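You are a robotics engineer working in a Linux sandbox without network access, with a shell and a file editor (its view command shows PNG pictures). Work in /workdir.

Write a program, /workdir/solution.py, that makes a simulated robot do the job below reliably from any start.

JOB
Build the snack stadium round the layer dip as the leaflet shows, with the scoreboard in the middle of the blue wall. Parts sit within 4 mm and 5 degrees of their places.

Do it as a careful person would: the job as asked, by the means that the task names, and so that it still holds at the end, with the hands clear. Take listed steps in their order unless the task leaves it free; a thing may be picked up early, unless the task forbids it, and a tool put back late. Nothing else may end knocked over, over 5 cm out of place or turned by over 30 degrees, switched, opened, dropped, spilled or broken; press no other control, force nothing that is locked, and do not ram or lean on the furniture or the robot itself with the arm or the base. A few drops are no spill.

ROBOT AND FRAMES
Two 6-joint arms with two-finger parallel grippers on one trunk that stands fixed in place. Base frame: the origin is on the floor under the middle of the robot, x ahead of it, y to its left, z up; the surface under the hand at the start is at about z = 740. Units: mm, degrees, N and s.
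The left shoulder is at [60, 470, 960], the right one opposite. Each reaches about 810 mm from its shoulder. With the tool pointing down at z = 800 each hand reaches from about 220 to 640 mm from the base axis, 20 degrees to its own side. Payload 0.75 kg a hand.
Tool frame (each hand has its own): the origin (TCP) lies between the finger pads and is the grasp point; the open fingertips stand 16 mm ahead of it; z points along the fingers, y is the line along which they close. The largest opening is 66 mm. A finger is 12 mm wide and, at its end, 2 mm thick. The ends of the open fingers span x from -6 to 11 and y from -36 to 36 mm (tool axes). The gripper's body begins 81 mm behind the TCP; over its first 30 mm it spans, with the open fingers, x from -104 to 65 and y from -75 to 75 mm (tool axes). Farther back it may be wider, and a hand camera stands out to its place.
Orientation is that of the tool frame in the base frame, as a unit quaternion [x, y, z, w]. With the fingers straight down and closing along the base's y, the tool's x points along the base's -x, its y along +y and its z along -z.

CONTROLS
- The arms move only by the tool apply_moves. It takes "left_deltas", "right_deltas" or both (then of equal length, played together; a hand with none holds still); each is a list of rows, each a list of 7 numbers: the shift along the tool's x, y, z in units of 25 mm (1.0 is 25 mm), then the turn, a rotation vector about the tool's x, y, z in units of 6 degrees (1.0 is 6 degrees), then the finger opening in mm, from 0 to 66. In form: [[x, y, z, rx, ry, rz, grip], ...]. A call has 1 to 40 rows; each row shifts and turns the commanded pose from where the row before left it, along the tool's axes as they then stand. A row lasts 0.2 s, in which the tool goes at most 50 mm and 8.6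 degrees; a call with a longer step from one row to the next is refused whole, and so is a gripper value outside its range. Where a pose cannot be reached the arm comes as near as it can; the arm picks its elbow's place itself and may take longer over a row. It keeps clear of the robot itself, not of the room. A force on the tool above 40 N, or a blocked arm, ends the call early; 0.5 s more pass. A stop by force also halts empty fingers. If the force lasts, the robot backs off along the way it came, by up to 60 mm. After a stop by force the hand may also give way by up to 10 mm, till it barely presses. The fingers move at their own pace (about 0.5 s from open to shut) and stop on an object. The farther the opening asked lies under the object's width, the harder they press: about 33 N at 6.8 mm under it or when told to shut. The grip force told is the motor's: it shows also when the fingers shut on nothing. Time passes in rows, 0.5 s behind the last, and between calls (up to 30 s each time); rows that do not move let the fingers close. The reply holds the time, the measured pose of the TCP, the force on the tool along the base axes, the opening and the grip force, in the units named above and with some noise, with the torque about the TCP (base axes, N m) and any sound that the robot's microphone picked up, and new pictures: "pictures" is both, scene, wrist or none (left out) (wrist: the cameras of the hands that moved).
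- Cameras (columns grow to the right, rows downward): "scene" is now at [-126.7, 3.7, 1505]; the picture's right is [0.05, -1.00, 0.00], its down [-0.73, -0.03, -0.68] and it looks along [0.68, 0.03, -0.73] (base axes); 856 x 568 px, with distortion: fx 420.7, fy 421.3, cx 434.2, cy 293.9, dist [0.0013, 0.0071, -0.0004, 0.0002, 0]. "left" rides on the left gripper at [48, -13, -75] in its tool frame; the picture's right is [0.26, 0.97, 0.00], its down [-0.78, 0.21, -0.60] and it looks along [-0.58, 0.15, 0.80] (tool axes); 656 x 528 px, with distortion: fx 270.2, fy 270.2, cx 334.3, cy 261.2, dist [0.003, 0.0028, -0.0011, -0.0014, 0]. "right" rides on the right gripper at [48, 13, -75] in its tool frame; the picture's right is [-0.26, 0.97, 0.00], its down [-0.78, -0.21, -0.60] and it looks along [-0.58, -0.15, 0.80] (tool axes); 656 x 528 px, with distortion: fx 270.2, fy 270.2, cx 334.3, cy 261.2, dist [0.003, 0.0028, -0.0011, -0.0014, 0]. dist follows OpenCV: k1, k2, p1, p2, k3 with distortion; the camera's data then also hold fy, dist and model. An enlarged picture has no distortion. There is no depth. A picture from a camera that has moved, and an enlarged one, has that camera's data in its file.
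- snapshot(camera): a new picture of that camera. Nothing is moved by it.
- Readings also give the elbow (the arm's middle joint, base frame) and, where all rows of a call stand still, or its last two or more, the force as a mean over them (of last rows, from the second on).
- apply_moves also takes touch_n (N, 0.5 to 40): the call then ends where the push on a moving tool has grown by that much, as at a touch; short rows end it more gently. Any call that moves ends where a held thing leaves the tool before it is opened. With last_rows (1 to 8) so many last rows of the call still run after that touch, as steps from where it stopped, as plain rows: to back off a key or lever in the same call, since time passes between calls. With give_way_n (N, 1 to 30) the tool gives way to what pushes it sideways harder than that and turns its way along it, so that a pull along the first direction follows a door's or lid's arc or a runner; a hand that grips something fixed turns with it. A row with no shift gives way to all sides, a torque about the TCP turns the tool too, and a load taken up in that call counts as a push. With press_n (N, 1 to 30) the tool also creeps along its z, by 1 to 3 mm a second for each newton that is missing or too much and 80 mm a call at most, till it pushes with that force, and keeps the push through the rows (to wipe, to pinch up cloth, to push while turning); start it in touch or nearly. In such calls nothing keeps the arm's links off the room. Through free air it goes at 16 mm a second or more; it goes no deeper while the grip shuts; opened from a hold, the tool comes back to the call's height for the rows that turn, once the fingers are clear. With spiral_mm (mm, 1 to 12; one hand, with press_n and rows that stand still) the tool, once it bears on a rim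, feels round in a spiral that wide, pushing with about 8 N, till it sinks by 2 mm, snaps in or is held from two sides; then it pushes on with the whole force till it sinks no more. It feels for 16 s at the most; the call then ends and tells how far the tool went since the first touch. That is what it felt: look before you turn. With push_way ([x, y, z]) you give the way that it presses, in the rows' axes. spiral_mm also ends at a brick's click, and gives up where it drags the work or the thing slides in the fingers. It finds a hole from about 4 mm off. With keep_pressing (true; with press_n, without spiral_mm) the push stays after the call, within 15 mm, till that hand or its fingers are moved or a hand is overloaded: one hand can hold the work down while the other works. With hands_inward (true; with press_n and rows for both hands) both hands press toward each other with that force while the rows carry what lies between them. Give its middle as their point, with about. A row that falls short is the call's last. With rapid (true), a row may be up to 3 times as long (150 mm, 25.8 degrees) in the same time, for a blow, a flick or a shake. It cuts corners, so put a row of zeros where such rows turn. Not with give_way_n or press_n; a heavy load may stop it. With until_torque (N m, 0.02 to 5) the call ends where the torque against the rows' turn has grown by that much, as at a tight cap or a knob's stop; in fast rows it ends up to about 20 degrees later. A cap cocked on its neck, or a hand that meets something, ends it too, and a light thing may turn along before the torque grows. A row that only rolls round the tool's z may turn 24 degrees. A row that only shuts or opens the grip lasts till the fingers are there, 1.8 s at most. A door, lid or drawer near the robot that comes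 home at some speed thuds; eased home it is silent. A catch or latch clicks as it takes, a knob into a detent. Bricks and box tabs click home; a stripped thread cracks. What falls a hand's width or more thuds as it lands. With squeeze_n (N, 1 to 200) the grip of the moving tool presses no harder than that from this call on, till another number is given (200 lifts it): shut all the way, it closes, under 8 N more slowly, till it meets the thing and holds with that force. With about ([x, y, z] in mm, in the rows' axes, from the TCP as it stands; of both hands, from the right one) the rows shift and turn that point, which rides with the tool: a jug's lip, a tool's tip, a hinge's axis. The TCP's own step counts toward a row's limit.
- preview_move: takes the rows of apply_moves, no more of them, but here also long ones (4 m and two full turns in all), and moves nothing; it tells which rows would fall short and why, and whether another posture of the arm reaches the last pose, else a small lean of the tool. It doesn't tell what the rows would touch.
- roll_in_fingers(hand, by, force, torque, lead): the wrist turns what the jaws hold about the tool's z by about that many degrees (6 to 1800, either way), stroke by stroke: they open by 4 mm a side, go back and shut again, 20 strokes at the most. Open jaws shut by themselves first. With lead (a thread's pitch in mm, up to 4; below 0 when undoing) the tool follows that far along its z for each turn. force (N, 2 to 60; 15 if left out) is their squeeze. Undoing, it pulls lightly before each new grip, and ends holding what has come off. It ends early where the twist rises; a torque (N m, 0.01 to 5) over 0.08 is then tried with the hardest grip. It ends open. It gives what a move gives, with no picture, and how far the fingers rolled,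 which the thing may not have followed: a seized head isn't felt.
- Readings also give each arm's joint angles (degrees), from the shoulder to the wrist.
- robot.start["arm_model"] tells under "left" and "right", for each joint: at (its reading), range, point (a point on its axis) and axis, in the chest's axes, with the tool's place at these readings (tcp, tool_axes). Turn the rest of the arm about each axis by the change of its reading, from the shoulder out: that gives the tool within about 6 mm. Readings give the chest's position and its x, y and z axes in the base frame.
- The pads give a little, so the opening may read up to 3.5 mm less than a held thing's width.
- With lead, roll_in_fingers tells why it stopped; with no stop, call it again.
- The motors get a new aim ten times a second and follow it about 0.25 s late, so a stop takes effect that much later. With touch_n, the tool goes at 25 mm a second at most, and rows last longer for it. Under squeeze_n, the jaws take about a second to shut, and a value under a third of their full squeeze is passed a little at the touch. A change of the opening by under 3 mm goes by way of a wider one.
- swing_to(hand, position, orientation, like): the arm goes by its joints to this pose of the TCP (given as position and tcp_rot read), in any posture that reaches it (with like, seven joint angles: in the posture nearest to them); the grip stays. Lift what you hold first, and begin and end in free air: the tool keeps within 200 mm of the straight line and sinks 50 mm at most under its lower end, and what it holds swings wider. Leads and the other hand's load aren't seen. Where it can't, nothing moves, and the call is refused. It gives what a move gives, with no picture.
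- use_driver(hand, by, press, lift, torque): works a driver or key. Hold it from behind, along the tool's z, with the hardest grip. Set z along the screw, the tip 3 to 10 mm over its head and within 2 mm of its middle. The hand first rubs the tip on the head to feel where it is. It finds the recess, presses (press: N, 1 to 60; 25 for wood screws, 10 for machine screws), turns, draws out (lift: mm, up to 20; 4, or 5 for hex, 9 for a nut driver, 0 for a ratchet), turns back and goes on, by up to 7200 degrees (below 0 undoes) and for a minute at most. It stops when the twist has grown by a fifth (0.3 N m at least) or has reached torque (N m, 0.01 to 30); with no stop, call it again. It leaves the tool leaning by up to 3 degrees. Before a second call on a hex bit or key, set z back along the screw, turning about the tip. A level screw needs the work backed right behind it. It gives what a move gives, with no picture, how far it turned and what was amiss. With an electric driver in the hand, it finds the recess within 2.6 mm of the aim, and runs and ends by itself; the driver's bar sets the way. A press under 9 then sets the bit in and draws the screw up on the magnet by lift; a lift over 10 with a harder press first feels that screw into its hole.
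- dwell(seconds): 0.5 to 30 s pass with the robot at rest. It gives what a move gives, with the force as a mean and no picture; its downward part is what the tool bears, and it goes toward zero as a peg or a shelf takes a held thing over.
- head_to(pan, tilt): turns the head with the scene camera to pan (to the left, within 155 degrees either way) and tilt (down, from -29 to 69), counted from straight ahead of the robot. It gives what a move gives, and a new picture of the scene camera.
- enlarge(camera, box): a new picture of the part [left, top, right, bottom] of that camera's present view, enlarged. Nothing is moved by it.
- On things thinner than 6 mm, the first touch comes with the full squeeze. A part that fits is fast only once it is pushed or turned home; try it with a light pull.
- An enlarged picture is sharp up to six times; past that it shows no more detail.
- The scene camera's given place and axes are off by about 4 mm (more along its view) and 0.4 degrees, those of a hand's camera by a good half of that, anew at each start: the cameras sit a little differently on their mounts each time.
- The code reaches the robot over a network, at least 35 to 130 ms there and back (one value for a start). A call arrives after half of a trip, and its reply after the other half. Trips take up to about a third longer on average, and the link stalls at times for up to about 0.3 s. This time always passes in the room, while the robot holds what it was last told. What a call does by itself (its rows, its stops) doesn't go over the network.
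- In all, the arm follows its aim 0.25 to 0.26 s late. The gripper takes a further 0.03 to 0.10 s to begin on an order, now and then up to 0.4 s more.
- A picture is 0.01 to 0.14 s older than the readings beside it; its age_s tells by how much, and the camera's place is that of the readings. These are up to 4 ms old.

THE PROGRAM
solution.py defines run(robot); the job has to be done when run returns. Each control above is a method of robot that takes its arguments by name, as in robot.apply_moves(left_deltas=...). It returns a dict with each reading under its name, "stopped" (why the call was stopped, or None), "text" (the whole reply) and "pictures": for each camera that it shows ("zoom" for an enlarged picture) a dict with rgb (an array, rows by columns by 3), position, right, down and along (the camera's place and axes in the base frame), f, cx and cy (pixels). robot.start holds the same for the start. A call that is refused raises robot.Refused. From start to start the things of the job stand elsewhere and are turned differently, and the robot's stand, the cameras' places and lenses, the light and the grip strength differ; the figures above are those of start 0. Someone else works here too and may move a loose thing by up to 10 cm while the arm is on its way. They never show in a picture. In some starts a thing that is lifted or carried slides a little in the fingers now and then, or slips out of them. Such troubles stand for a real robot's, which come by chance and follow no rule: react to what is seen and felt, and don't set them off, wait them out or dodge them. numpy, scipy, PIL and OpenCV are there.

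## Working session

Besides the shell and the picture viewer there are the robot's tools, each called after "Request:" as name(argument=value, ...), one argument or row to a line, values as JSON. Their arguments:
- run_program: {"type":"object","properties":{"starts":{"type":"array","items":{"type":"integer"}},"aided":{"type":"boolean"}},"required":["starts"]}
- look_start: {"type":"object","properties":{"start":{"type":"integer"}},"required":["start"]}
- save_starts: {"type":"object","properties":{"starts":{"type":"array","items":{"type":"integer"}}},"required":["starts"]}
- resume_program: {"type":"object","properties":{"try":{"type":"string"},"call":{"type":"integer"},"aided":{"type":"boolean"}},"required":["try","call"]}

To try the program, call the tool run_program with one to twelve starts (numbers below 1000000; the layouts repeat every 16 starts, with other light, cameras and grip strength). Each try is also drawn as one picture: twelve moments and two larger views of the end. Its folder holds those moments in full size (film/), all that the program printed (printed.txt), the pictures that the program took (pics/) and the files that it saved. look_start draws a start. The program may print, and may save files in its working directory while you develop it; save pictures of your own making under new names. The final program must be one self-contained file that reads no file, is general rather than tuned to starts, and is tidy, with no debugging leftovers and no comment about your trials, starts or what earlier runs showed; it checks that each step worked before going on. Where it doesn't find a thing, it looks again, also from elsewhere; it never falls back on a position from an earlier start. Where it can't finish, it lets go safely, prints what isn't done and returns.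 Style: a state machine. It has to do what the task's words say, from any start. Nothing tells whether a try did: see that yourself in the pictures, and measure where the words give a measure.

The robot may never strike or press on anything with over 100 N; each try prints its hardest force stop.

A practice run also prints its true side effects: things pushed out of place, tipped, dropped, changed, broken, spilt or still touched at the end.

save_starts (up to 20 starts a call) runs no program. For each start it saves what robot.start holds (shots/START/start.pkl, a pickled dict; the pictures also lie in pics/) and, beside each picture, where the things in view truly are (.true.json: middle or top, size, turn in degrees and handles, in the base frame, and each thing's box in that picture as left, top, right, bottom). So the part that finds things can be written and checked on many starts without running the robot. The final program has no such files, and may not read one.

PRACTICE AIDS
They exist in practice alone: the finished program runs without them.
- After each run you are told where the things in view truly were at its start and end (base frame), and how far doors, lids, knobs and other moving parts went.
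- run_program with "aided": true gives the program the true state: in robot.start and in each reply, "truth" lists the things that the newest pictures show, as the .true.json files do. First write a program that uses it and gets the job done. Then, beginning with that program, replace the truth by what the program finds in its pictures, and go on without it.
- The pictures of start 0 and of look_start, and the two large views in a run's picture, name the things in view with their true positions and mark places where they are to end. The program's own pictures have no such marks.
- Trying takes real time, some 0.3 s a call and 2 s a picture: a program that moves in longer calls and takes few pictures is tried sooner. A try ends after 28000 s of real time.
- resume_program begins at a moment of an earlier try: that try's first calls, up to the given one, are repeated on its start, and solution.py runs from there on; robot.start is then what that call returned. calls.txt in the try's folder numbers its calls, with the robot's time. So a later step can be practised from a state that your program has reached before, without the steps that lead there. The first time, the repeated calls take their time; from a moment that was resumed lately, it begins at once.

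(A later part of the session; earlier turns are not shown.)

```bash
cd /workdir; wc -l src/*.py solution.py; cat dev/mk.sh; cat dev/ed.py; diff -r src dev/src_026
```

```text
    96 src/p0_geometry.py
   119 src/p1_shapes.py
   131 src/p2_parts.py
   298 src/p3_vision.py
    92 src/p3b_search.py
    98 src/p4_kinematics.py
    95 src/p4b_gripper.py
   298 src/p5_arm.py
   197 src/p5b_kit.py
   419 src/p6_world.py
   105 src/p7_motion.py
   177 src/p7b_planner.py
   286 src/p7c_foreman.py
    39 src/p7d_aiming.py
   590 src/p8_builder.py
  3143 solution.py
  6183 total
#!/bin/bash
cd /workdir; cat src/p*.py "$@" > solution.py
def sub(f,a,b):
    import glob
    f=glob.glob(f'/workdir/src/{f}*.py')[0] if '/' not in f else f
    s=open(f).read();assert s.count(a)==1,(f,s.count(a),a);open(f,'w').write(s.replace(a,b))
diff -r src/p5b_kit.py dev/src_026/p5b_kit.py
44d43
<     racked: bool = False
158c157
<         kinds.append(Kind(colour + " wall", wall_shape(colour, half), 180, count, foot=6, mass=half / 2000, racked=True)
---
>         kinds.append(Kind(colour + " wall", wall_shape(colour, half), 180, count, foot=6, mass=half / 2000)
diff -r src/p6_world.py dev/src_026/p6_world.py
12d11
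< RACK_COVER = box(170, 4, (-2, 12))[None]
53,58d51
<     def standing_doubt(self):
<         """How the part may have shifted on the table; in the rack, it may also lean."""
<         if not self.kind.racked:
<             return STANDING_DOUBT
<         return np.column_stack([STANDING_DOUBT, np.r_[0, 0, 0, self.place[:3, 0] * 1.2 * DEG]])
< 
219,224d211
<     def covers(self, part, picture):
<         """What hides edges that would mislead: those of filled sockets, and a wall's foot seen from right above its rack."""
<         if part is self.base:
<             return [(seat.part.shape.solid + BRINK_COVER, seat.part.world) for seat in self.seats if seat.part]
<         return [(RACK_COVER, part.world)] if part.kind.racked and part.on is None and picture.arm else []
< 
239c226,228
<         self.sights = [Sight(picture, part.shape, frame_of(part), self.covers(part, picture)) for part in shown for picture in pictures]
---
>         filled = [(seat.part.shape.solid + BRINK_COVER, seat.part.world) for seat in self.seats if seat.part]
>         self.sights = [Sight(picture, part.shape, frame_of(part), filled if part is self.base else ())
>                        for part in shown for picture in pictures]
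```

```bash
cd /workdir; cat src/p8_builder.py
```

```text
# ---------------------------------------------------------------------------
# The state machine
# ---------------------------------------------------------------------------

BASE_DOUBT = spread((1.5, 1.5, 0), (0, 0, 0.4))
SEATED_DOUBT = spread((0.8, 0.8, 0.3), (0.4, 0.4, 2))
LEFT_DOUBT = spread((1.2, 1.2, 2), (1.5, 1.5, 2))
HOVER = 8.5
DIPS = (6.0, 9.0)
MOST_LAG = 6.0
MOST_SKEW = 55.0
MOST_SHAKES = 18
MOST_MISSES = 7
MOST_ROUTES = 8
MOST_SETBACKS = 12
MOST_REWORK = 3
SURVEY_PANS = (0, 12, -12)
SEARCH_OFFSETS = 1.2 * np.array([(0, 0), (0, 0), (0, 0), (1, 0), (-1, 0), (0, 1), (0, -1),
                                 (0, 0), (0, 0), (1, 1), (-1, -1), (1, -1), (-1, 1), (0, 0)])

# Where a hand looks for lost parts from: its place, to its own side, and its heading.
SWEEP_VIEWS = [((430, 540, 1030), 0), ((470, 290, 1030), 0), ((450, 60, 1030), -25), ((330, 200, 1030), -60)]

# Views of the base for calibrating an arm: heading, tilt, distance and the aim's offset to the arm's side.
CALIBRATION_VIEWS = [(0, 0, 200, 120), (-60, 15, 190, 90), (60, 20, 190, 90), (0, 35, 220, 0), (-115, -10, 170, 120), (90, 0, 170, 140)]


class State(Enum):
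    SURVEY = auto()
    CALIBRATE = auto()
    CHOOSE = auto()
    APPROACH = auto()
    GRASP = auto()
    DRAG = auto()
    LIFT = auto()
    ROUTE = auto()
    MEET = auto()
    TAKE_OVER = auto()
    CARRY = auto()
    ALIGN = auto()
    PECK = auto()
    PUSH = auto()
    BACK_OFF = auto()
    RELEASE = auto()
    SET_DOWN = auto()
    RECOVER = auto()
    REGAIN = auto()
    SEARCH = auto()
    SWEEP = auto()
    INSPECT = auto()
    GIVE_UP = auto()
    DONE = auto()


TAKING = (State.APPROACH, State.GRASP, State.DRAG, State.LIFT, State.MEET, State.TAKE_OVER)
PUTTING = (State.CARRY, State.ALIGN, State.PECK, State.PUSH, State.BACK_OFF, State.RELEASE, State.SET_DOWN)


class Builder:
    """Each state is a method of its name that returns the next state."""

    def __init__(self, robot):
        self.robot = robot
        self.world = World(robot)
        self.foreman = Foreman(self.world)
        self.errand = None
        self.setbacks = self.rework = 0

    def run(self, state=State.SURVEY):
        while state is not State.DONE:
            try:
                state = getattr(self, state.name.lower())()
            except (Setback, self.robot.Refused, ValueError, ArithmeticError) as setback:
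                print(f"{state.name}: {setback}")
                state = self.after_setback(state)

    def after_setback(self, state):
        if state in TAKING:
            self.part.bad_takes.append(self.move)
        if state in PUTTING:
            self.part.bad_puts.append(self.move)
        self.setbacks += 1
        if self.setbacks < MOST_SETBACKS:
            return State.RECOVER
        return State.DONE if state is State.GIVE_UP else State.GIVE_UP

    # What the states share

    @property
    def part(self):
        return self.errand.part

    @property
    def move(self):
        return self.errand.move

    @property
    def arm(self):
        return self.errand.move.arm

    def travel(self, arm, tool):
        arm.assume(arm.errors)
        Pilot(self.world, arm).go(tool)

    def park(self, arm):
        if max(gap_between(arm.world, arm.parked)) > 30:
            self.travel(arm, arm.parked)
        if not arm.synced:
            arm.sync(arm.q)

    def view_table(self):
        """A new picture of the whole table, with the empty hands out of the way."""
        for arm in self.world.arms:
            if not self.world.cargo(arm):
                self.park(arm)
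        return self.world.panorama()

    def observe(self, arms, doubts, focus, least=SURE):
        """Correct some parts, the first of which must show, from these hands' cameras and the head's."""
        pictures = [self.world.hand_picture(arm) for arm in arms] + [self.world.scene_picture(focus)]
        self.world.confirm(pictures, {**doubts, **{arm: HAND_DOUBT for arm in arms}}, least)
        return pictures[-1]

    def observe_target(self, focus):
        """Look at the part that a hand is about to take, and aim the move at it."""
        part = self.part
        if part.on in self.world.arms:
            picture = self.observe(self.world.arms, {part: part.hold_doubt()}, focus)
        else:
            picture = self.observe([self.arm], {part: STANDING_DOUBT}, focus, SURE if self.setbacks else FAIR)
        self.move.place = part.world
        return picture

    def observe_hold(self):
        self.observe([self.part.on], {self.part: self.part.hold_doubt()}, self.part.corners)

    def observe_seat(self, close=False):
        """Look at the part together with what it goes into; closely, if its foot is small."""
        world, part, seat = self.world, self.part, self.errand.seat
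        doubts = {part: part.hold_doubt() if part.on is self.arm else LEFT_DOUBT}
        if seat.depth:
            doubts.update({world.base: BASE_DOUBT, **{host.part: SEATED_DOUBT for host in seat.hosts}})
        pictures = [world.hand_picture(self.arm),
                    world.scene_picture(np.vstack([part.corners, carry(self.goal, part.shape.corners)]))]
        if close and seat.depth and np.abs(part.sole).max() < 20:
            mouth = corners_of(box(20, 20, (seat.rim - 10, seat.rim + 30)))
            pictures.append(world.close_up(pictures[0], carry(self.goal, mouth)))
        world.confirm(pictures, {**doubts, self.arm: HAND_DOUBT})
        for host in seat.hosts:
            host.restrain()

    @property
    def goal(self):
        return self.errand.seat.goal(self.world.base) @ self.errand.turn

    @property
    def aim(self):
        """The goal, moved a little when the part keeps missing its socket."""
        return self.goal @ upright(*self.errand.offset)

    @property
    def aiming(self):
        return Aiming(self.part, self.errand.seat, self.aim)

    @property
    def heights(self):
        """How high the corners of the part's foot are over their places."""
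        return carry(inverse(self.goal) @ self.part.world, self.part.sole)[:, 2]

    @property
    def slope(self):
        """How much higher the part's foot is at the end that its x points to."""
        return self.heights @ (-0.5, -0.5, 0.5, 0.5)

    @property
    def lean(self):
        return lean_of(inverse(self.goal) @ self.part.world)

    @property
    def drift(self):
        """How far the part has shifted or turned in the fingers since its way was planned."""
        return max(gap_between(inverse(self.errand.hold), inverse(self.part.place)))

    @property
    def laden(self):
        return self.errand is not None and self.part.on in self.world.arms

    def tool_at(self, height):
        return shifted(self.aim, Z * height) @ inverse(self.part.place)

    def let_go(self, move):
        """Stop pressing, open the fingers and back out."""
        arm = move.arm
        arm.load = 0.0
        arm.relax()
        arm.set_grip(move.opening)
        near, far = (shifted(arm.world, move.way * distance) for distance in WAY_OUT[-2:])
        arm.line(arm.eased(near, 10), arm.eased(far, 30))

    # Getting ready

    def survey(self):
        world = self.world
        for arm in world.arms:
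            arm.sync(arm.angles_for(arm.parked))
        world.aim_head(SURVEY_PANS[self.setbacks % len(SURVEY_PANS)])
        finder = Finder(world.panorama())
        world.find_base(finder)
        if world.base.place is None:
            raise Setback("the base is not to be seen")
        world.level_head(finder.picture)
        world.find_lost(finder)
        return State.CALIBRATE

    def calibrate(self):
        """Find out where one arm's hand and camera truly are, from looks at the base."""
        world, base = self.world, self.world.base
        arm = next(arm for arm in world.arms if not arm.calibrated)
        bearing = np.arctan2(*(carry(base.world, -60 * arm.side * X) - arm.linkage.shoulder)[1::-1]) / DEG
        views, before = [], base.place
        for heading, tilt, distance, offset in CALIBRATION_VIEWS:
            turn = tool_turn(bearing + heading * arm.side, tilt)
            place = carry(base.world, (-offset * arm.side, -20, BASE_TOP)) - turn @ unit(Z - 0.2 * X) * distance
            place[2] = max(place[2], world.headroom + 20) + 10 * (self.setbacks % 3)
            self.travel(arm, arm.eased(pose(place, turn)))
            views += world.locate_camera(arm)
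        self.park(arm)
        self.observe([], {base: BASE_DOUBT}, base.corners)
        if max(gap_between(before, base.place)) > 2:
            raise Setback("the base has been moved")
        if len(views) < 4:
            raise Setback(f"the {arm.hand} camera does not show the base well")
        arm.calibrate(views)
        return self.resume(bool(world.lost))

    def resume(self, sweep=False):
        if self.laden:
            return State.ROUTE
        if not all(arm.calibrated for arm in self.world.arms):
            return State.CALIBRATE
        return State.SWEEP if sweep else State.CHOOSE

    def choose(self):
        seat, self.errand = self.world.next_seat, None
        if seat is None:
            return State.INSPECT
        self.errand = self.foreman.next_errand(seat)
        if self.errand is None:
            raise Setback(f"no {seat.kind.name} can be brought to its place")
        if self.errand.seat is None and self.errand.end is None:
            self.view_table()
        return State.APPROACH

    # Taking a part

    def approach(self):
        """Bring the open hand to where it sees the part, and check that nothing has been moved."""
        world, arm, part, planned = self.world, self.arm, self.part, self.move.place
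        if part.on not in world.arms:
            self.park(world.other(arm))
        hover = self.move.backed(WAY_OUT[-1])
        self.travel(arm, arm.eased(shifted(hover, Z * max(0.0, TABLE + 115 - hover[2, 3]))))
        arm.set_grip(self.move.opening)
        if part.on in world.arms:
            self.observe_target(part.corners)
            return State.GRASP
        arm.refresh()
        picture = self.observe_target(carry(pose(self.move.tool[:3, 3]), corners_of(box(90, 130, (-30, 30)))))
        near = [other for other in world.known if other is not part and other.kind.loose and other.on is None]
        for other in world.recheck(picture, near):
            raise Setback(f"the {other.name} has been moved")
        if max(gap_between(planned, part.world)) > 10:
            return State.CHOOSE
        return State.GRASP

    def grasp(self):
        world, arm, part, move = self.world, self.arm, self.part, self.move
        distances = np.arange(15.0, WAY_OUT[-1] + 1, 5)
        clear = Solids(solids_of([part])).gap(finger_boxes(0), move.backed(distances[:, None])) > 4
        distance = distances[np.argmax(clear) if clear.any() else -1]
        arm.line(*(arm.eased(move.backed(step), 30) for step in (max(distance, WAY_OUT[-2]), distance)))
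        self.observe_target(part.corners)
        things = Solids(world.things() + world.other(arm).solids())
        if things.gap(hand_boxes(move.opening, arm.side), move.backed(WAY_OUT[:, None])).min() < -0.5:
            raise Setback(f"there is no room to grasp the {part.name}")
        arm.settle(arm.eased(move.backed(distance), 30), 1.5, 2)
        arm.line(move.tool, speed=0.15)
        arm.settle(move.tool, 1.5, 2)
        arm.settle(move.tool, 3.0, 2)
        if gap_between(arm.world, move.tool)[0] > 5:
            raise Setback(f"the fingers do not get round the {part.name}")
        arm.set_grip(0.0)
        square = move.grasp.squared or move.grasp
        if not square.width - 6 < arm.width < move.grasp.width + 4:
            raise Setback(f"the fingers have not closed on the {part.name}")
        self.errand.held = square if arm.width < square.width + 1 else move.grasp
        if gap_between(self.errand.held.tool, move.grasp.tool)[1] > MOST_SKEW:
            # A part that has turned this far is held by its very edge: leave it there and grasp it anew.
            part.place = self.errand.end = standing(arm.world @ inverse(square.tool))
        if self.errand.end is not None:
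            return State.DRAG
        return State.TAKE_OVER if part.on in world.arms else State.LIFT

    def drag(self):
        world, arm, part, end = self.world, self.arm, self.part, self.errand.end
        riders, hold = world.riders(part), inverse(arm.world) @ part.world
        for rider in riders:
            rider.move_to(part)
        part.shifts += 1
        try:
            arm.haul(end @ inverse(hold))
        finally:
            part.place = standing(arm.world @ hold)
            for rider in riders:
                rider.move_to(None)
        self.let_go(self.move)
        self.foreman.reserved = []
        self.park(arm)
        picture = world.scene_picture(np.vstack([other.corners for other in (part, *riders)]))
        world.confirm([picture], {part: spread((4, 4, 0), (0, 0, 2))})
        world.recheck(picture, riders)
        return State.CHOOSE

    def lift(self):
        arm, part = self.arm, self.part
        held = self.errand.held
        part.take(arm, held, inverse(arm.world) @ part.world if held is self.move.grasp else inverse(held.tool))
        arm.load = part.kind.mass
        arm.line(arm.eased(shifted(arm.world, Z * part.rise), 10), speed=0.15)
        self.observe_hold()
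        return State.ROUTE

    def route(self):
        """Decide, from how the part now sits in the hand, whether to put it down or to pass it on."""
        world, errand, part = self.world, self.errand, self.part
        arm, errand.hold = part.on, part.place
        errand.routes += 1
        if errand.routes % MOST_ROUTES == 0:
            raise Setback(f"the {part.name} keeps shifting in the fingers")
        off = max(gap_between(part.grasp.tool, inverse(part.place)))
        actual = replace(part.grasp, tool=inverse(part.place), guiding=part.grasp.guiding + (off / 8) ** 2)
        grasps = [actual] * bool(off > 4) + [part.grasp] * bool(off < 10)
        if off > 12:
            errand.passes = 2
        move, planner = Move(), errand.planner
        for passes, held in itertools.product(range(max(errand.passes, 0), errand.passes + 1 if part.kind.pinches else 3), grasps):
            if planner and not move.arm:
                move = planner.onward(arm, held, planner.rate_puts(arm, [held])[0], passes)
        for held in grasps:
            if not move.arm and not part.kind.foot:
                move, errand.planner = self.foreman.spare_move(part, arm, held), None
                errand.seat = move.arm and Seat("spare place", part.kind, inverse(world.base.world) @ move.place, 0, (0, 0))
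        if not move.arm:
            raise Setback(f"there is no way on for the {part.name}")
        errand.move = move
        if move.arm is not arm:
            errand.passes -= 1
            return State.MEET
        errand.turn = inverse(errand.seat.goal(world.base)) @ move.place
        return State.CARRY

    def meet(self):
        self.park(self.arm)
        self.travel(self.part.on, self.move.place @ inverse(self.part.place))
        self.observe_hold()
        self.move.place = self.part.world
        return State.APPROACH

    def take_over(self):
        arm, part, giver = self.arm, self.part, self.part.on
        opening = min(part.grasp.width + 2 * PLAYS[0], WIDEST)
        part.take(arm, self.errand.held, inverse(arm.world) @ part.world)
        self.let_go(Move(arm=giver, opening=opening, way=-giver.world[:3, 2]))
        arm.load = part.kind.mass
        self.park(giver)
        self.observe_hold()
        return State.ROUTE

    # Seating a part

    def carry(self):
        arm, height = self.arm, self.errand.seat.depth + LIFT
        self.park(self.world.other(arm))
        self.travel(arm, Pilot(self.world, arm).over(self.tool_at(height)))
        arm.refresh()
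        self.observe_seat()
        if self.drift > 4:
            return State.ROUTE
        Pilot(self.world, arm).sink(self.tool_at(height))
        self.observe_seat(close=True)
        return State.ALIGN if self.errand.seat.depth else State.SET_DOWN

    def align(self):
        """Hover just over the socket, till a look shows the part lined up with it."""
        for _ in range(3):
            if self.drift > 8:
                return State.ROUTE
            self.hover()
            self.observe_seat(close=True)
            if self.aiming.miss < 0.8:
                return State.PECK
        self.hover()
        return State.PECK

    def hover(self):
        arm, seat = self.arm, self.errand.seat
        for count in range(MOST_SHAKES):
            aiming, low = self.aiming, self.heights.min()
            if aiming.far and count % 6 < 2:
                over = arm.nodded(arm.reach(self.tool_at(seat.rim)), self.goal[:3, 3], seat.funnel + HOVER)
                arm.swing([over], 0.1)
            elif abs(low - seat.depth - HOVER - 1) > 4.5:
                arm.nod(self.goal[:3, 3], seat.depth + HOVER - low)
            elif aiming.miss > 0.55 + 0.025 * count:
                arm.shake(aiming.correction())
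            else:
                return

    def peck(self):
        """Dip the foot into the socket, and see whether it has gone in or stands on the rim."""
        arm, rim = self.arm, self.errand.seat.rim
        self.errand.slope = self.slope
        for dip in DIPS:
            arm.nod(self.goal[:3, 3], rim - dip - self.heights.max(), learn=False)
            self.observe_seat(close=True)
            if self.heights.max() < rim - 2 and self.lean < 4:
                return State.PUSH
            if self.heights.max() > rim - 1:
                break
        return State.BACK_OFF

    def push(self):
        """Let the part down step by step, as long as it follows and stays upright."""
        arm, rim, start = self.arm, self.errand.seat.rim, self.heights.mean()
        for height in [*np.linspace(start, -2, int(max(start, 0) / 22) + 2)[1:], -6]:
            arm.line(self.tool_at(height), speed=0.15, learn=False)
            self.observe_seat(close=True)
            if height < 0 and self.heights.max() < (2.0 if height > -4 else min(rim - 6, 8)):
                return State.RELEASE
            if self.lean > 4 or self.heights.mean() > max(height, 0) + MOST_LAG + 6 * (height < 0):
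                break
        return State.BACK_OFF

    def back_off(self):
        """Lift the part off again. An end that has caught on the rim tells which way to aim; else try each way in turn."""
        arm, errand, seat = self.arm, self.errand, self.errand.seat
        errand.misses += 1
        tipped = self.slope - errand.slope
        if abs(tipped) > 3:
            errand.lesson = np.clip(errand.lesson - 0.8 * np.sign(tipped), -2, 2)
        errand.offset = (errand.lesson, 0) + SEARCH_OFFSETS[errand.misses % len(SEARCH_OFFSETS)] * seat.play * (abs(tipped) <= 3)
        if self.heights.min() < seat.rim - 8:
            arm.line(shifted(arm.world, Z * (seat.rim - self.heights.min())), speed=0.15, learn=False)
        arm.nod(self.goal[:3, 3], np.clip(seat.depth + HOVER - self.heights.min(), 0, 30), learn=False)
        if errand.misses % MOST_MISSES == 0:
            raise Setback(f"the {self.part.name} does not go into its place")
        self.observe_seat(close=True)
        return State.ALIGN

    def release(self):
        world, part, seat = self.world, self.part, self.errand.seat
        part.on, part.place = world.base, inverse(world.base.world) @ self.goal
        part.rise = seat.depth + LIFT
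        self.let_go(self.move)
        self.observe_seat()
        if not world.sits(part, seat, 1 + 0.04 * self.setbacks):
            raise Setback(f"the {part.name} does not sit in its place")
        seat.part, self.setbacks = part, 0
        print(f"{seat.name}: placed")
        return State.CHOOSE

    def set_down(self):
        """Stand the part on a spare place of the table."""
        arm, part = self.arm, self.part
        arm.settle(self.tool_at(LIFT / 2), 1.5, 1)
        for beyond in (2, 5):
            if self.heights.min() > 0.7:
                arm.line(self.tool_at(-beyond), speed=0.1, learn=False)
        part.on, part.place = None, standing(part.world)
        part.shifts += 1
        part.rise = FREE_RISE
        self.let_go(self.move)
        self.observe([arm], {part: STANDING_DOUBT}, part.corners)
        return State.CHOOSE

    # When things go wrong, and at the end

    def recover(self):
        self.clear_hands()
        if self.laden:
            return State.REGAIN
        self.errand = None
        return State.SURVEY if self.world.base.place is None else State.SEARCH

    def clear_hands(self):
        """Note a part that has slipped out, park the empty hands, and raise a laden one."""
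        world, move = self.world, self.move if self.errand else Move()
        if self.laden and self.part.slipped:
            self.part.on.load = 0.0
            world.forget(self.part)
        empty = [arm for arm in world.arms if not world.cargo(arm) and max(gap_between(arm.world, arm.parked)) > 30]
        for arm in empty:
            self.let_go(move if arm is move.arm else Move(arm=arm, opening=arm.grip, way=-arm.world[:3, 2]))
        for arm in empty:
            self.park(arm)
        if self.laden:
            Pilot(world, self.part.on).rise()

    def regain(self):
        """Take the held part to the side, see anew how it sits in the hand, and plan afresh."""
        world, errand, part, arm = self.world, self.errand, self.part, self.part.on
        world.find_hold(part)
        pilot = Pilot(world, arm)
        aside = pose((390, 450 * arm.side, 1060), tool_turn((20 * (self.setbacks % 3) - 30) * arm.side, 20))
        self.travel(arm, pilot.over(arm.eased(pilot.levelled(aside))))
        if not arm.synced:
            arm.sync(arm.q)
        if not world.find_hold(part):
            raise Setback(f"the {part.name} does not show in the {arm.hand} hand")
        if errand.planner:
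            errand.planner, errand.passes = Planner(world, errand.seat, world.obstacles([part]), part), 2
        return State.SEARCH

    def search(self):
        """Check where everything is, and look for what is lost."""
        world, before = self.world, self.world.base.place
        world.take_stock(Finder(self.view_table()))
        for part in self.foreman.small_parts:
            part.shifts = min(part.shifts, 1)
        if max(gap_between(before, world.base.place)) > 5:
            world.base.shifts, self.foreman = 0, Foreman(world)
        return self.resume(bool(world.lost))

    def sweep(self):
        """Look for lost parts from elsewhere, with the hands' cameras."""
        world = self.world
        for arm in world.arms:
            for (x, y, z), heading in SWEEP_VIEWS:
                if world.lost:
                    self.travel(arm, arm.eased(pose((x, y * arm.side, z), tool_turn(heading * arm.side, 40))))
                    world.find_lost(Finder(world.hand_picture(arm)))
            self.park(arm)
        return State.CHOOSE

    def inspect(self):
        """Look the stadium over, and seat again what has left its place and carries nothing."""
        world = self.world
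        for arm in world.arms:
            self.park(arm)
        seated = [seat.part for seat in world.seats]
        picture = world.scene_picture(np.vstack([part.corners for part in (world.base, *seated)]))
        world.confirm([picture], {world.base: BASE_DOUBT})
        gone = world.recheck(picture, seated)
        doubtful = [seat for seat in world.seats if seat.part in gone or not world.sits(seat.part, seat, 1.35)]
        hosts = [host for seat in world.seats for host in seat.hosts]
        for seat in doubtful:
            print(f"The {seat.name} seems to be out of place.")
            if seat not in hosts and self.rework < MOST_REWORK:
                seat.part = None
        if world.next_seat:
            self.rework += 1
            return State.SEARCH
        if not doubtful:
            print("The stadium is built.")
        return State.DONE

    def give_up(self):
        print("Not done:", ", ".join(seat.name for seat in self.world.seats if seat.part is None))
        self.clear_hands()
        if self.laden:
            self.lay_down()
        return State.DONE

    def lay_down(self):
        """Leave the held part on a bare spot of the table, whichever way up it is."""
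        world, part, arm = self.world, self.part, self.part.on
        pilot = Pilot(world, arm)
        shifts = SPARE_SPOTS - part.corners.mean(0) * (1, 1, 0) + Z * (TABLE + 2 - pilot.lowest(arm.world))
        tools = shifted(arm.world, shifts)
        room = np.min([pilot.things.gap(boxes, tools @ place) for boxes, place in pilot.bodies], axis=0)
        tool = tools[np.argmin(arm.strain(tools) + closeness(room / 2) + 20 * ~world.bare(SPARE_SPOTS, 30))]
        self.travel(arm, shifted(tool, Z * LIFT))
        arm.line(tool, speed=0.1)
        part.move_to(None)
        self.let_go(Move(arm=arm, opening=min(part.grasp.width + 2 * PLAYS[0], WIDEST), way=Z))
        self.park(arm)


def run(robot):
    Builder(robot).run()
```

```bash
cd /workdir; cat src/p6_world.py
```

```text
# ---------------------------------------------------------------------------
# What is believed about the things on the table, and how looks correct it
# ---------------------------------------------------------------------------

HAND_DOUBT = spread(1.0, 0.2)
STANDING_DOUBT = spread((3, 3, 0.4), (0.3, 0.3, 3))
PANORAMA_FOCAL = 1150.0
GONE, SURE, FOUND, FAIR, CLEAR = 0.35, 0.5, 0.58, 0.66, 0.8
ENOUGH = 25
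FREE_RISE = 35.0
BRINK_COVER = np.array([(-2.5, -2.5, 0), (2.5, 2.5, 0)])
RACK_COVER = box(170, 4, (-2, 12))[None]


class Part:
    """A thing with its pose on the table, on another part or in a hand; no pose while it is lost."""

    def __init__(self, kind):
        self.kind, self.shape, self.name = kind, kind.shape, kind.name
        self.place = self.on = None
        self.grasp = self.anchor = self.stood = None
        self.width = 0.0
        self.rise = FREE_RISE
        self.bad_takes, self.bad_puts = [], []
        self.shifts = 0

    def holding(self, arm, grasp):
        """The cost of taking this part by a grasp, which grows when ones like it have failed."""
        return grasp.holding + 3 * sum(move.resembles(arm, grasp) for move in self.bad_takes)

    def guiding(self, arm, grasp):
        return grasp.guiding + 6 * sum(move.resembles(arm, grasp) for move in self.bad_puts)

    @property
    def world(self):
        return self.place if self.on is None else self.on.world @ self.place

    def move_to(self, on):
        world, self.on = self.world, on
        self.place = world if on is None else inverse(on.world) @ world

    def take(self, arm, grasp, place):
        """Note a new hold; looks start from its anchor, so that their errors do not add up."""
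        if not isinstance(self.on, Arm):
            self.stood = self.world
        self.on, self.grasp, self.width, arm.emptied = arm, grasp, arm.width, False
        self.place = self.anchor = grasp.allowed(place)

    @property
    def slipped(self):
        return self.on.emptied or self.on.width < 0.4 * self.width - 1

    def standing_doubt(self):
        """How the part may have shifted on the table; in the rack, it may also lean."""
        if not self.kind.racked:
            return STANDING_DOUBT
        return np.column_stack([STANDING_DOUBT, np.r_[0, 0, 0, self.place[:3, 0] * 1.2 * DEG]])

    def hold_doubt(self):
        """How the part may have shifted between the pads, and turned about them."""
        doubt = spread((1.2, 0.4, 1.2), (1.0, 2.2, 1.0))
        if self.grasp.spin:
            doubt = np.column_stack([doubt, np.r_[0, 0, 0, self.place[:3, 2] * self.grasp.spin * DEG]])
        doubt[:3] += np.cross(doubt[3:].T, self.place[:3, 3]).T
        return doubt

    @property
    def corners(self):
        return carry(self.world, self.shape.corners)

    @property
    def sole(self):
        """The lowest corners, in the part's own frame."""
        return corners_of(self.shape.solid[0])[::2] * (1, 1, 0)


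def standing(place):
    return upright(*place[:2, 3], TABLE, yaw_of(place))


def solids_of(parts):
    return [(part.shape.solid, part.world) for part in parts]


@dataclass
class Seen:
    """The share of a part's edges in view that the pictures bear out, and their number."""
    share: float
    count: int


def stitched(tiles):
    """One picture from enlarged tiles of the same view."""
    spans = np.array([[(np.array(corner) - (tile["cx"], tile["cy"])) * PANORAMA_FOCAL / tile["f"]
                       for corner in ((0, 0), np.shape(tile["rgb"])[1::-1])] for tile in tiles])
    low = spans[:, 0].min(0)
    size = tuple(int(v) for v in spans[:, 1].max(0) - low)
    rgb = np.zeros((size[1], size[0], 3), np.uint8)
    for tile, (corner, _) in zip(tiles, spans):
        scale = PANORAMA_FOCAL / tile["f"]
        warp = np.column_stack([np.eye(2) * scale, corner - low + (scale - 1) / 2])
        cv2.warpAffine(np.asarray(tile["rgb"]), warp, size, rgb, cv2.INTER_CUBIC, cv2.BORDER_TRANSPARENT)
    return dict(tiles[0], rgb=rgb, f=PANORAMA_FOCAL, fy=PANORAMA_FOCAL, cx=-low[0], cy=-low[1])


class World:
    def __init__(self, robot):
        self.robot = robot
        self.arms = [Arm(robot, "left"), Arm(robot, "right")]
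        self.kinds = make_kinds()
        self.seats = make_seats(self.kinds)
        self.parts = [Part(kind) for kind in self.kinds.values() for _ in range(kind.count)]
        self.base, _, self.holder = self.parts[:3]
        self.overview = self.table_view = None
        self.sights = []

    @property
    def known(self):
        return [part for part in self.parts if part.place is not None]

    @property
    def lost(self):
        return [part for part in self.parts if part.place is None]

    @property
    def next_seat(self):
        return next((seat for seat in self.seats if seat.part is None), None)

    def free(self, kind):
        """The known parts of a kind that are not in their seats."""
        return [part for part in self.known if part.kind is kind and all(seat.part is not part for seat in self.seats)]

    def other(self, arm):
        return self.arms[arm is self.arms[0]]

    def cargo(self, arm):
        return next((part for part in self.parts if part.on is arm), None)

    def riders(self, carrier):
        """The parts that stand in or on another."""
        low, high = carrier.shape.bounds
        return [part for part in self.known if part is not carrier and part.on not in self.arms
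                and inside(np.array([[low, high + 80 * Z]]), carry(inverse(carrier.world), part.world[None, :3, 3]))[0]]

    def things(self, without=()):
        return solids_of(part for part in self.known if part not in without)

    def room(self):
        """The table, the wall behind it, the robot's stand, and what lies beyond the table's free stretch."""
        x, y = (TABLE_AREA.mean(0) if self.base.place is None else self.base.place[:2, 3])
        blocks = [box(2000, 2000, (0, TABLE)), box(300, 2000, (0, 2000), (x + 690, 0)), box(300, 2000, (0, 848), (-117, 0))]
        for arm in self.arms:
            blocks += [box(110, 110, (0, 1010), arm.linkage.shoulder[:2]),
                       box(2000, 300, (0, TABLE + 260), (0, y + 1050 * arm.side))]
        return [(np.array(blocks), np.eye(4))]

    def obstacles(self, without=()):
        return self.room() + self.things(without)

    @property
    def headroom(self):
        """The height above which a hand passes over all parts."""
        tops = [part.corners[:, 2].max() for part in self.known if part.kind.loose and part.on not in self.arms]
        return max([TABLE + 110, *tops]) + 22

    # Pictures

    def aim_head(self, pan):
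        self.overview = Picture(self.robot.head_to(pan=pan, tilt=50)["pictures"]["scene"])

    def enlarged(self, low, high, camera="scene"):
        return self.robot.enlarge(camera=camera, box=np.rint([*low, *high]).astype(int).tolist())["pictures"]["zoom"]

    def from_head(self, data):
        picture = Picture(data, self.overview.white)
        picture.camera = Frame(self.overview.camera.world)
        picture.hide([piece for arm in self.arms for piece in arm.pieces()], picture.focal[0] / 500)
        return picture

    def scene_picture(self, points):
        """The head camera's picture, enlarged round some points."""
        return self.from_head(self.enlarged(*self.overview.box_round(points, 6)))

    def panorama(self):
        """The whole table, sharply, from the head camera."""
        room = np.column_stack([TABLE_AREA, (TABLE, TABLE)])
        pixels = self.overview.pixels(np.vstack([corners_of(room), (room[1, 0], 0, TABLE + 280)]))
        low, high = np.maximum(pixels.min(0), 0), np.minimum(pixels.max(0), self.overview.size)
        size = np.ceil(self.overview.size * self.overview.focal[0] / PANORAMA_FOCAL)
        counts = np.ceil((high - low) / (size - 6)).astype(int)
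        corners = itertools.product(*(np.linspace(a, b, n) for a, b, n in zip(low, high - size, counts)))
        self.table_view = self.from_head(stitched([self.enlarged(corner, corner + size) for corner in corners]))
        return self.table_view

    def bare(self, spots, radius):
        """Whether the last panorama showed the bare table round each spot."""
        ring = carry(upright(z=TABLE), turn_about(2, np.arange(12) * np.pi / 6) @ X * radius)
        pixels = self.table_view.pixels(spots[:, None] + np.vstack([ring, (ring + TABLE * Z) / 2]))
        return (likeness(self.table_view.sample(pixels), np.array(COLOURS["cream"])) > 0.5).all(1)

    def from_hand(self, arm, data):
        picture = Picture(data, arm.white)
        arm.note_camera(picture.told)
        picture.camera, picture.arm = Frame(arm.world @ arm.eye), arm
        picture.covers = [(finger_boxes(arm.width), arm.world)]
        picture.hide(arm.finger_pieces(), picture.focal[0] / 90, np.max)
        picture.hide(self.other(arm).pieces(), picture.focal[0] / 50)
        return picture

    def hand_picture(self, arm):
        return self.from_hand(arm, self.robot.snapshot(camera=arm.hand)["pictures"][arm.hand])

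    def close_up(self, picture, points):
        """A hand's picture again, enlarged round some points."""
        return self.from_hand(picture.arm, self.enlarged(*picture.box_round(points, 2.5), picture.arm.hand))

    # Correcting and finding

    def covers(self, part, picture):
        """What hides edges that would mislead: those of filled sockets, and a wall's foot seen from right above its rack."""
        if part is self.base:
            return [(seat.part.shape.solid + BRINK_COVER, seat.part.world) for seat in self.seats if seat.part]
        return [(RACK_COVER, part.world)] if part.kind.racked and part.on is None and picture.arm else []

    def look(self, pictures, doubts, anchors=(), rounds=3):
        """Correct the parts and hands that are in doubt; the anchors are trusted."""
        frames = {None: None}

        def frame_of(thing):
            if thing not in frames:
                place, on = (thing.world, None) if thing in self.arms else (thing.place, thing.on)
                frames[thing] = Frame(place, doubts.get(thing), frame_of(on))
            return frames[thing]

        for picture in pictures:
            if picture.arm is not None:
                picture.camera = Frame(picture.arm.eye, None, frame_of(picture.arm))
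        shown = [part for part in dict.fromkeys([*doubts, *anchors]) if part not in self.arms]
        self.sights = [Sight(picture, part.shape, frame_of(part), self.covers(part, picture)) for part in shown for picture in pictures]
        fit(self.sights, [(part.shape, frame_of(part)) for part in self.known], rounds=rounds)
        for thing in doubts:
            if thing in self.arms:
                thing.stand = frame_of(thing).world @ inverse(thing.world) @ thing.stand
            else:
                thing.place = frame_of(thing).local
        result = {}
        for part in shown:
            own = [sight for sight in self.sights if sight.frame is frames[part]]
            count = sum(sight.count for sight in own)
            result[part] = Seen(sum(sight.agreement * sight.count for sight in own) / max(count, 1), count)
        return result

    def confirm(self, pictures, doubts, least=SURE):
        """Look, with growing doubt, till the pictures bear out the parts; the first of them has to be in view.

        A part that shows in its place vouches for the one that it stands on."""
        wanted, last, best, unclear = next(iter(doubts)), self.beliefs(doubts), None, []
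        held = [part for part in self.parts if part in doubts and part.on in self.arms]
        vouched = [part.on for part in self.parts if part in doubts]
        for part in held:
            if part.slipped:
                raise Setback(f"the {part.name} has slipped out of the fingers")
        for scale in (1, 2.5, 6):
            self.believe({part: part.anchor for part in held})
            seen = self.look(pictures, {thing: doubt * (scale if thing in unclear else scale ** 0.3)
                                        for thing, doubt in doubts.items()})
            shares = {part: outcome.share * (outcome.count >= ENOUGH) for part, outcome in seen.items()
                      if part is wanted or outcome.count >= 3 * ENOUGH and part not in vouched}
            if best is None or sum(shares.get(part, 0) - share for part, share in best[0].items()) > 0.03 + 0.015 * scale:
                best = shares, self.beliefs(doubts), self.sights
            self.believe(last)
            unclear = [part for part, share in best[0].items() if share < (CLEAR if part.kind.loose else FOUND)]
            if not unclear:
                break
        shares, outcome, self.sights = best
        worst = min(shares, key=shares.get)
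        if shares[worst] < least:
            raise Setback(f"the {worst.name} does not show where it should be")
        self.believe(outcome)
        for part in held:
            if max(gap_between(inverse(part.anchor), inverse(part.grasp.allowed(part.place)))) > 2.5:
                part.anchor = part.grasp.allowed(part.place)

    def beliefs(self, things):
        return {thing: thing.stand if thing in self.arms else thing.place for thing in things}

    def believe(self, beliefs):
        for thing, value in beliefs.items():
            setattr(thing, "stand" if thing in self.arms else "place", value)

    def recheck(self, picture, parts):
        """Correct the standing parts that a picture shows well, and return those that it shows to be gone."""
        gone = []
        for part in parts:
            place = part.place
            seen = self.look([picture], {part: STANDING_DOUBT})[part]
            if seen.share < FOUND or seen.count < 2 * ENOUGH:
                part.place = place
            if seen.share < GONE and seen.count >= 2 * ENOUGH:
                gone.append(part)
        return gone

    def merit(self, picture, part, doubt):
        """Fit a part from where it is supposed to be, and rate the outcome."""
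        seen = self.look([picture], {part: doubt})[part]
        whole = Sight(picture, part.shape, Frame(part.world))
        whole.lay_out([])
        in_view = min(1.0, (2 * seen.count / max(whole.count, 40)) ** 0.5)
        return seen.share * in_view * (0.6 + 0.4 * badge_shown(picture, part.shape, part.world))

    def overlaps(self, part):
        others = self.things([part, *(other for other in self.known if other.on is part)])
        return bool(others) and Solids(others).gap(part.shape.solid, part.world)[0] < -3

    def choose(self, picture, part, guesses, doubt, fallback=(FOUND, None)):
        """Give a part the best of some guessed poses, if that beats the merit of a fallback."""
        rated = [fallback]
        for part.place in guesses:
            if not self.overlaps(part):
                merit = self.merit(picture, part, doubt)
                rated += [] if self.overlaps(part) else [(merit, part.place)]
        _, part.place = max(rated, key=lambda entry: entry[0])

    def find_base(self, finder):
        guesses = finder.guesses(self.base.shape, np.eye(4), 180, 4)
        self.choose(finder.picture, self.base, guesses, spread((4, 4, 3), (0.4, 0.4, 3)))
        if self.base.place is not None:
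            self.base.place = upright(*self.base.place[:2, 3], TABLE, wrapped(yaw_of(self.base.place) + 90, 180) - 90)

    def level_head(self, picture):
        """Correct the head camera's pose so that the base lies flat on the table."""
        picture.camera = Frame(picture.told, spread(4, 0.4))
        self.look([picture], {self.base: spread((10, 10, 0), (0, 0, 1))}, rounds=4)
        picture.camera = self.overview.camera = Frame(picture.camera.world)

    def locate_camera(self, arm):
        """A view for calibrating an arm, if its camera shows the base well."""
        picture = self.hand_picture(arm)
        picture.camera = Frame(arm.world @ arm.eye, spread(7, 2.5))
        sight = Sight(picture, self.base.shape, Frame(self.base.world), most=400)
        fit([sight], [(part.shape, Frame(part.world)) for part in self.known if part is not self.base], rounds=4)
        return [(arm.q.copy(), picture.camera.local, picture.camera.covariance)] if sight.agreement > 0.75 else []

    def find_hold(self, part):
        """Whether the cameras show how a part sits in the hand, even if it has swung far about the pads."""
        arm, rated = part.on, [(0, part.anchor, None)]
        pictures = [self.hand_picture(arm), self.scene_picture(carry(arm.world, corners_of(box(120, 120, (-60, 120)))))]
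        before = self.beliefs([arm, part])
        for pitch in (0, 20, -20, 40, -40, 60, -60, 80, -80):
            self.believe({**before, part: pose(turn=rotation(Y * pitch * DEG)) @ part.anchor})
            seen = self.look(pictures, {part: 3 * part.hold_doubt(), arm: HAND_DOUBT})[part]
            if seen.share > FOUND and seen.count >= ENOUGH:
                rated.append((seen.share * seen.count ** 0.2, part.grasp.allowed(part.place), pitch))
                if seen.share > CLEAR:
                    break
        self.believe(before)
        _, part.anchor, pitch = max(rated, key=lambda entry: entry[0])
        part.place = part.anchor
        return pitch is not None

    def sits(self, part, seat, leeway=1.0):
        """Whether a part is as near to its place as the leaflet asks."""
        error = inverse(self.base.world @ seat.place) @ part.world
        turn = wrapped(yaw_of(error), part.kind.period)
        return max(np.linalg.norm(error[:3, 3] / (seat.slack, 4.0, 3.5)), abs(turn) / 3.6, lean_of(error) / 4.6) < leeway

    def forget(self, part):
        part.on = part.place = None
        for seat in self.seats:
            if seat.part is part:
                seat.part = None

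    def find_lost(self, finder):
        """Search for the lost parts; a second pass also tries the places that their neighbours suggest."""
        wanted = self.lost
        guesses = {kind: kind.guesses(finder) for kind in dict.fromkeys(part.kind for part in wanted)}
        for part in wanted:
            self.choose(finder.picture, part, guesses[part.kind], STANDING_DOUBT)
        for part in wanted:
            if part.kind.beside or part.place is None:
                hints = [other.world @ offset for other in self.known for word, offset in part.kind.beside
                         if word in other.name and other is not part and other.on is None]
                hints += [part.stood] * (part.stood is not None)
                self.choose(finder.picture, part, hints + guesses[part.kind], STANDING_DOUBT)

    def reconsider(self, finder, part):
        """A part that has been pushed along itself still shows in part; see whether it shows far better nearby."""
        place = part.place
        merit, part.place = self.merit(finder.picture, part, STANDING_DOUBT), place
        if merit < CLEAR:
            guesses = part.kind.guesses(finder, place[:2, 3] + [[-104], [104]])
            self.choose(finder.picture, part, guesses, STANDING_DOUBT, (max(FOUND, merit + 0.12), place))

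    def take_stock(self, finder):
        """Check the base and all parts against a picture of the whole table, and search for those that have gone."""
        picture, base = finder.picture, self.base
        place = base.place
        if self.look([picture], {base: STANDING_DOUBT[:, [0, 1, 5]]})[base].share < FOUND:
            self.find_base(finder)
        if base.place is None:
            base.place = place
            raise Setback("the base is not to be seen")
        unseated = [part for kind in self.kinds.values() for part in self.free(kind)]
        for part in unseated:
            if part.kind.loose and part.on is None:
                self.reconsider(finder, part)
        for part in self.recheck(picture, [part for part in unseated if part is not base and part.on not in self.arms]):
            self.forget(part)
        self.find_lost(finder)
        seat = self.next_seat
        for part in [part for part in self.lost if seat and part.kind is seat.kind][:1]:
            part.on, part.place = base, inverse(base.world) @ seat.goal(base)
            if self.merit(picture, part, spread(1.2, (1.5, 1.5, 6))) < FOUND:
                self.forget(part)
        for part in self.free(seat.kind) if seat else ():
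            if part.on is base and self.sits(part, seat):
                seat.part = part
```

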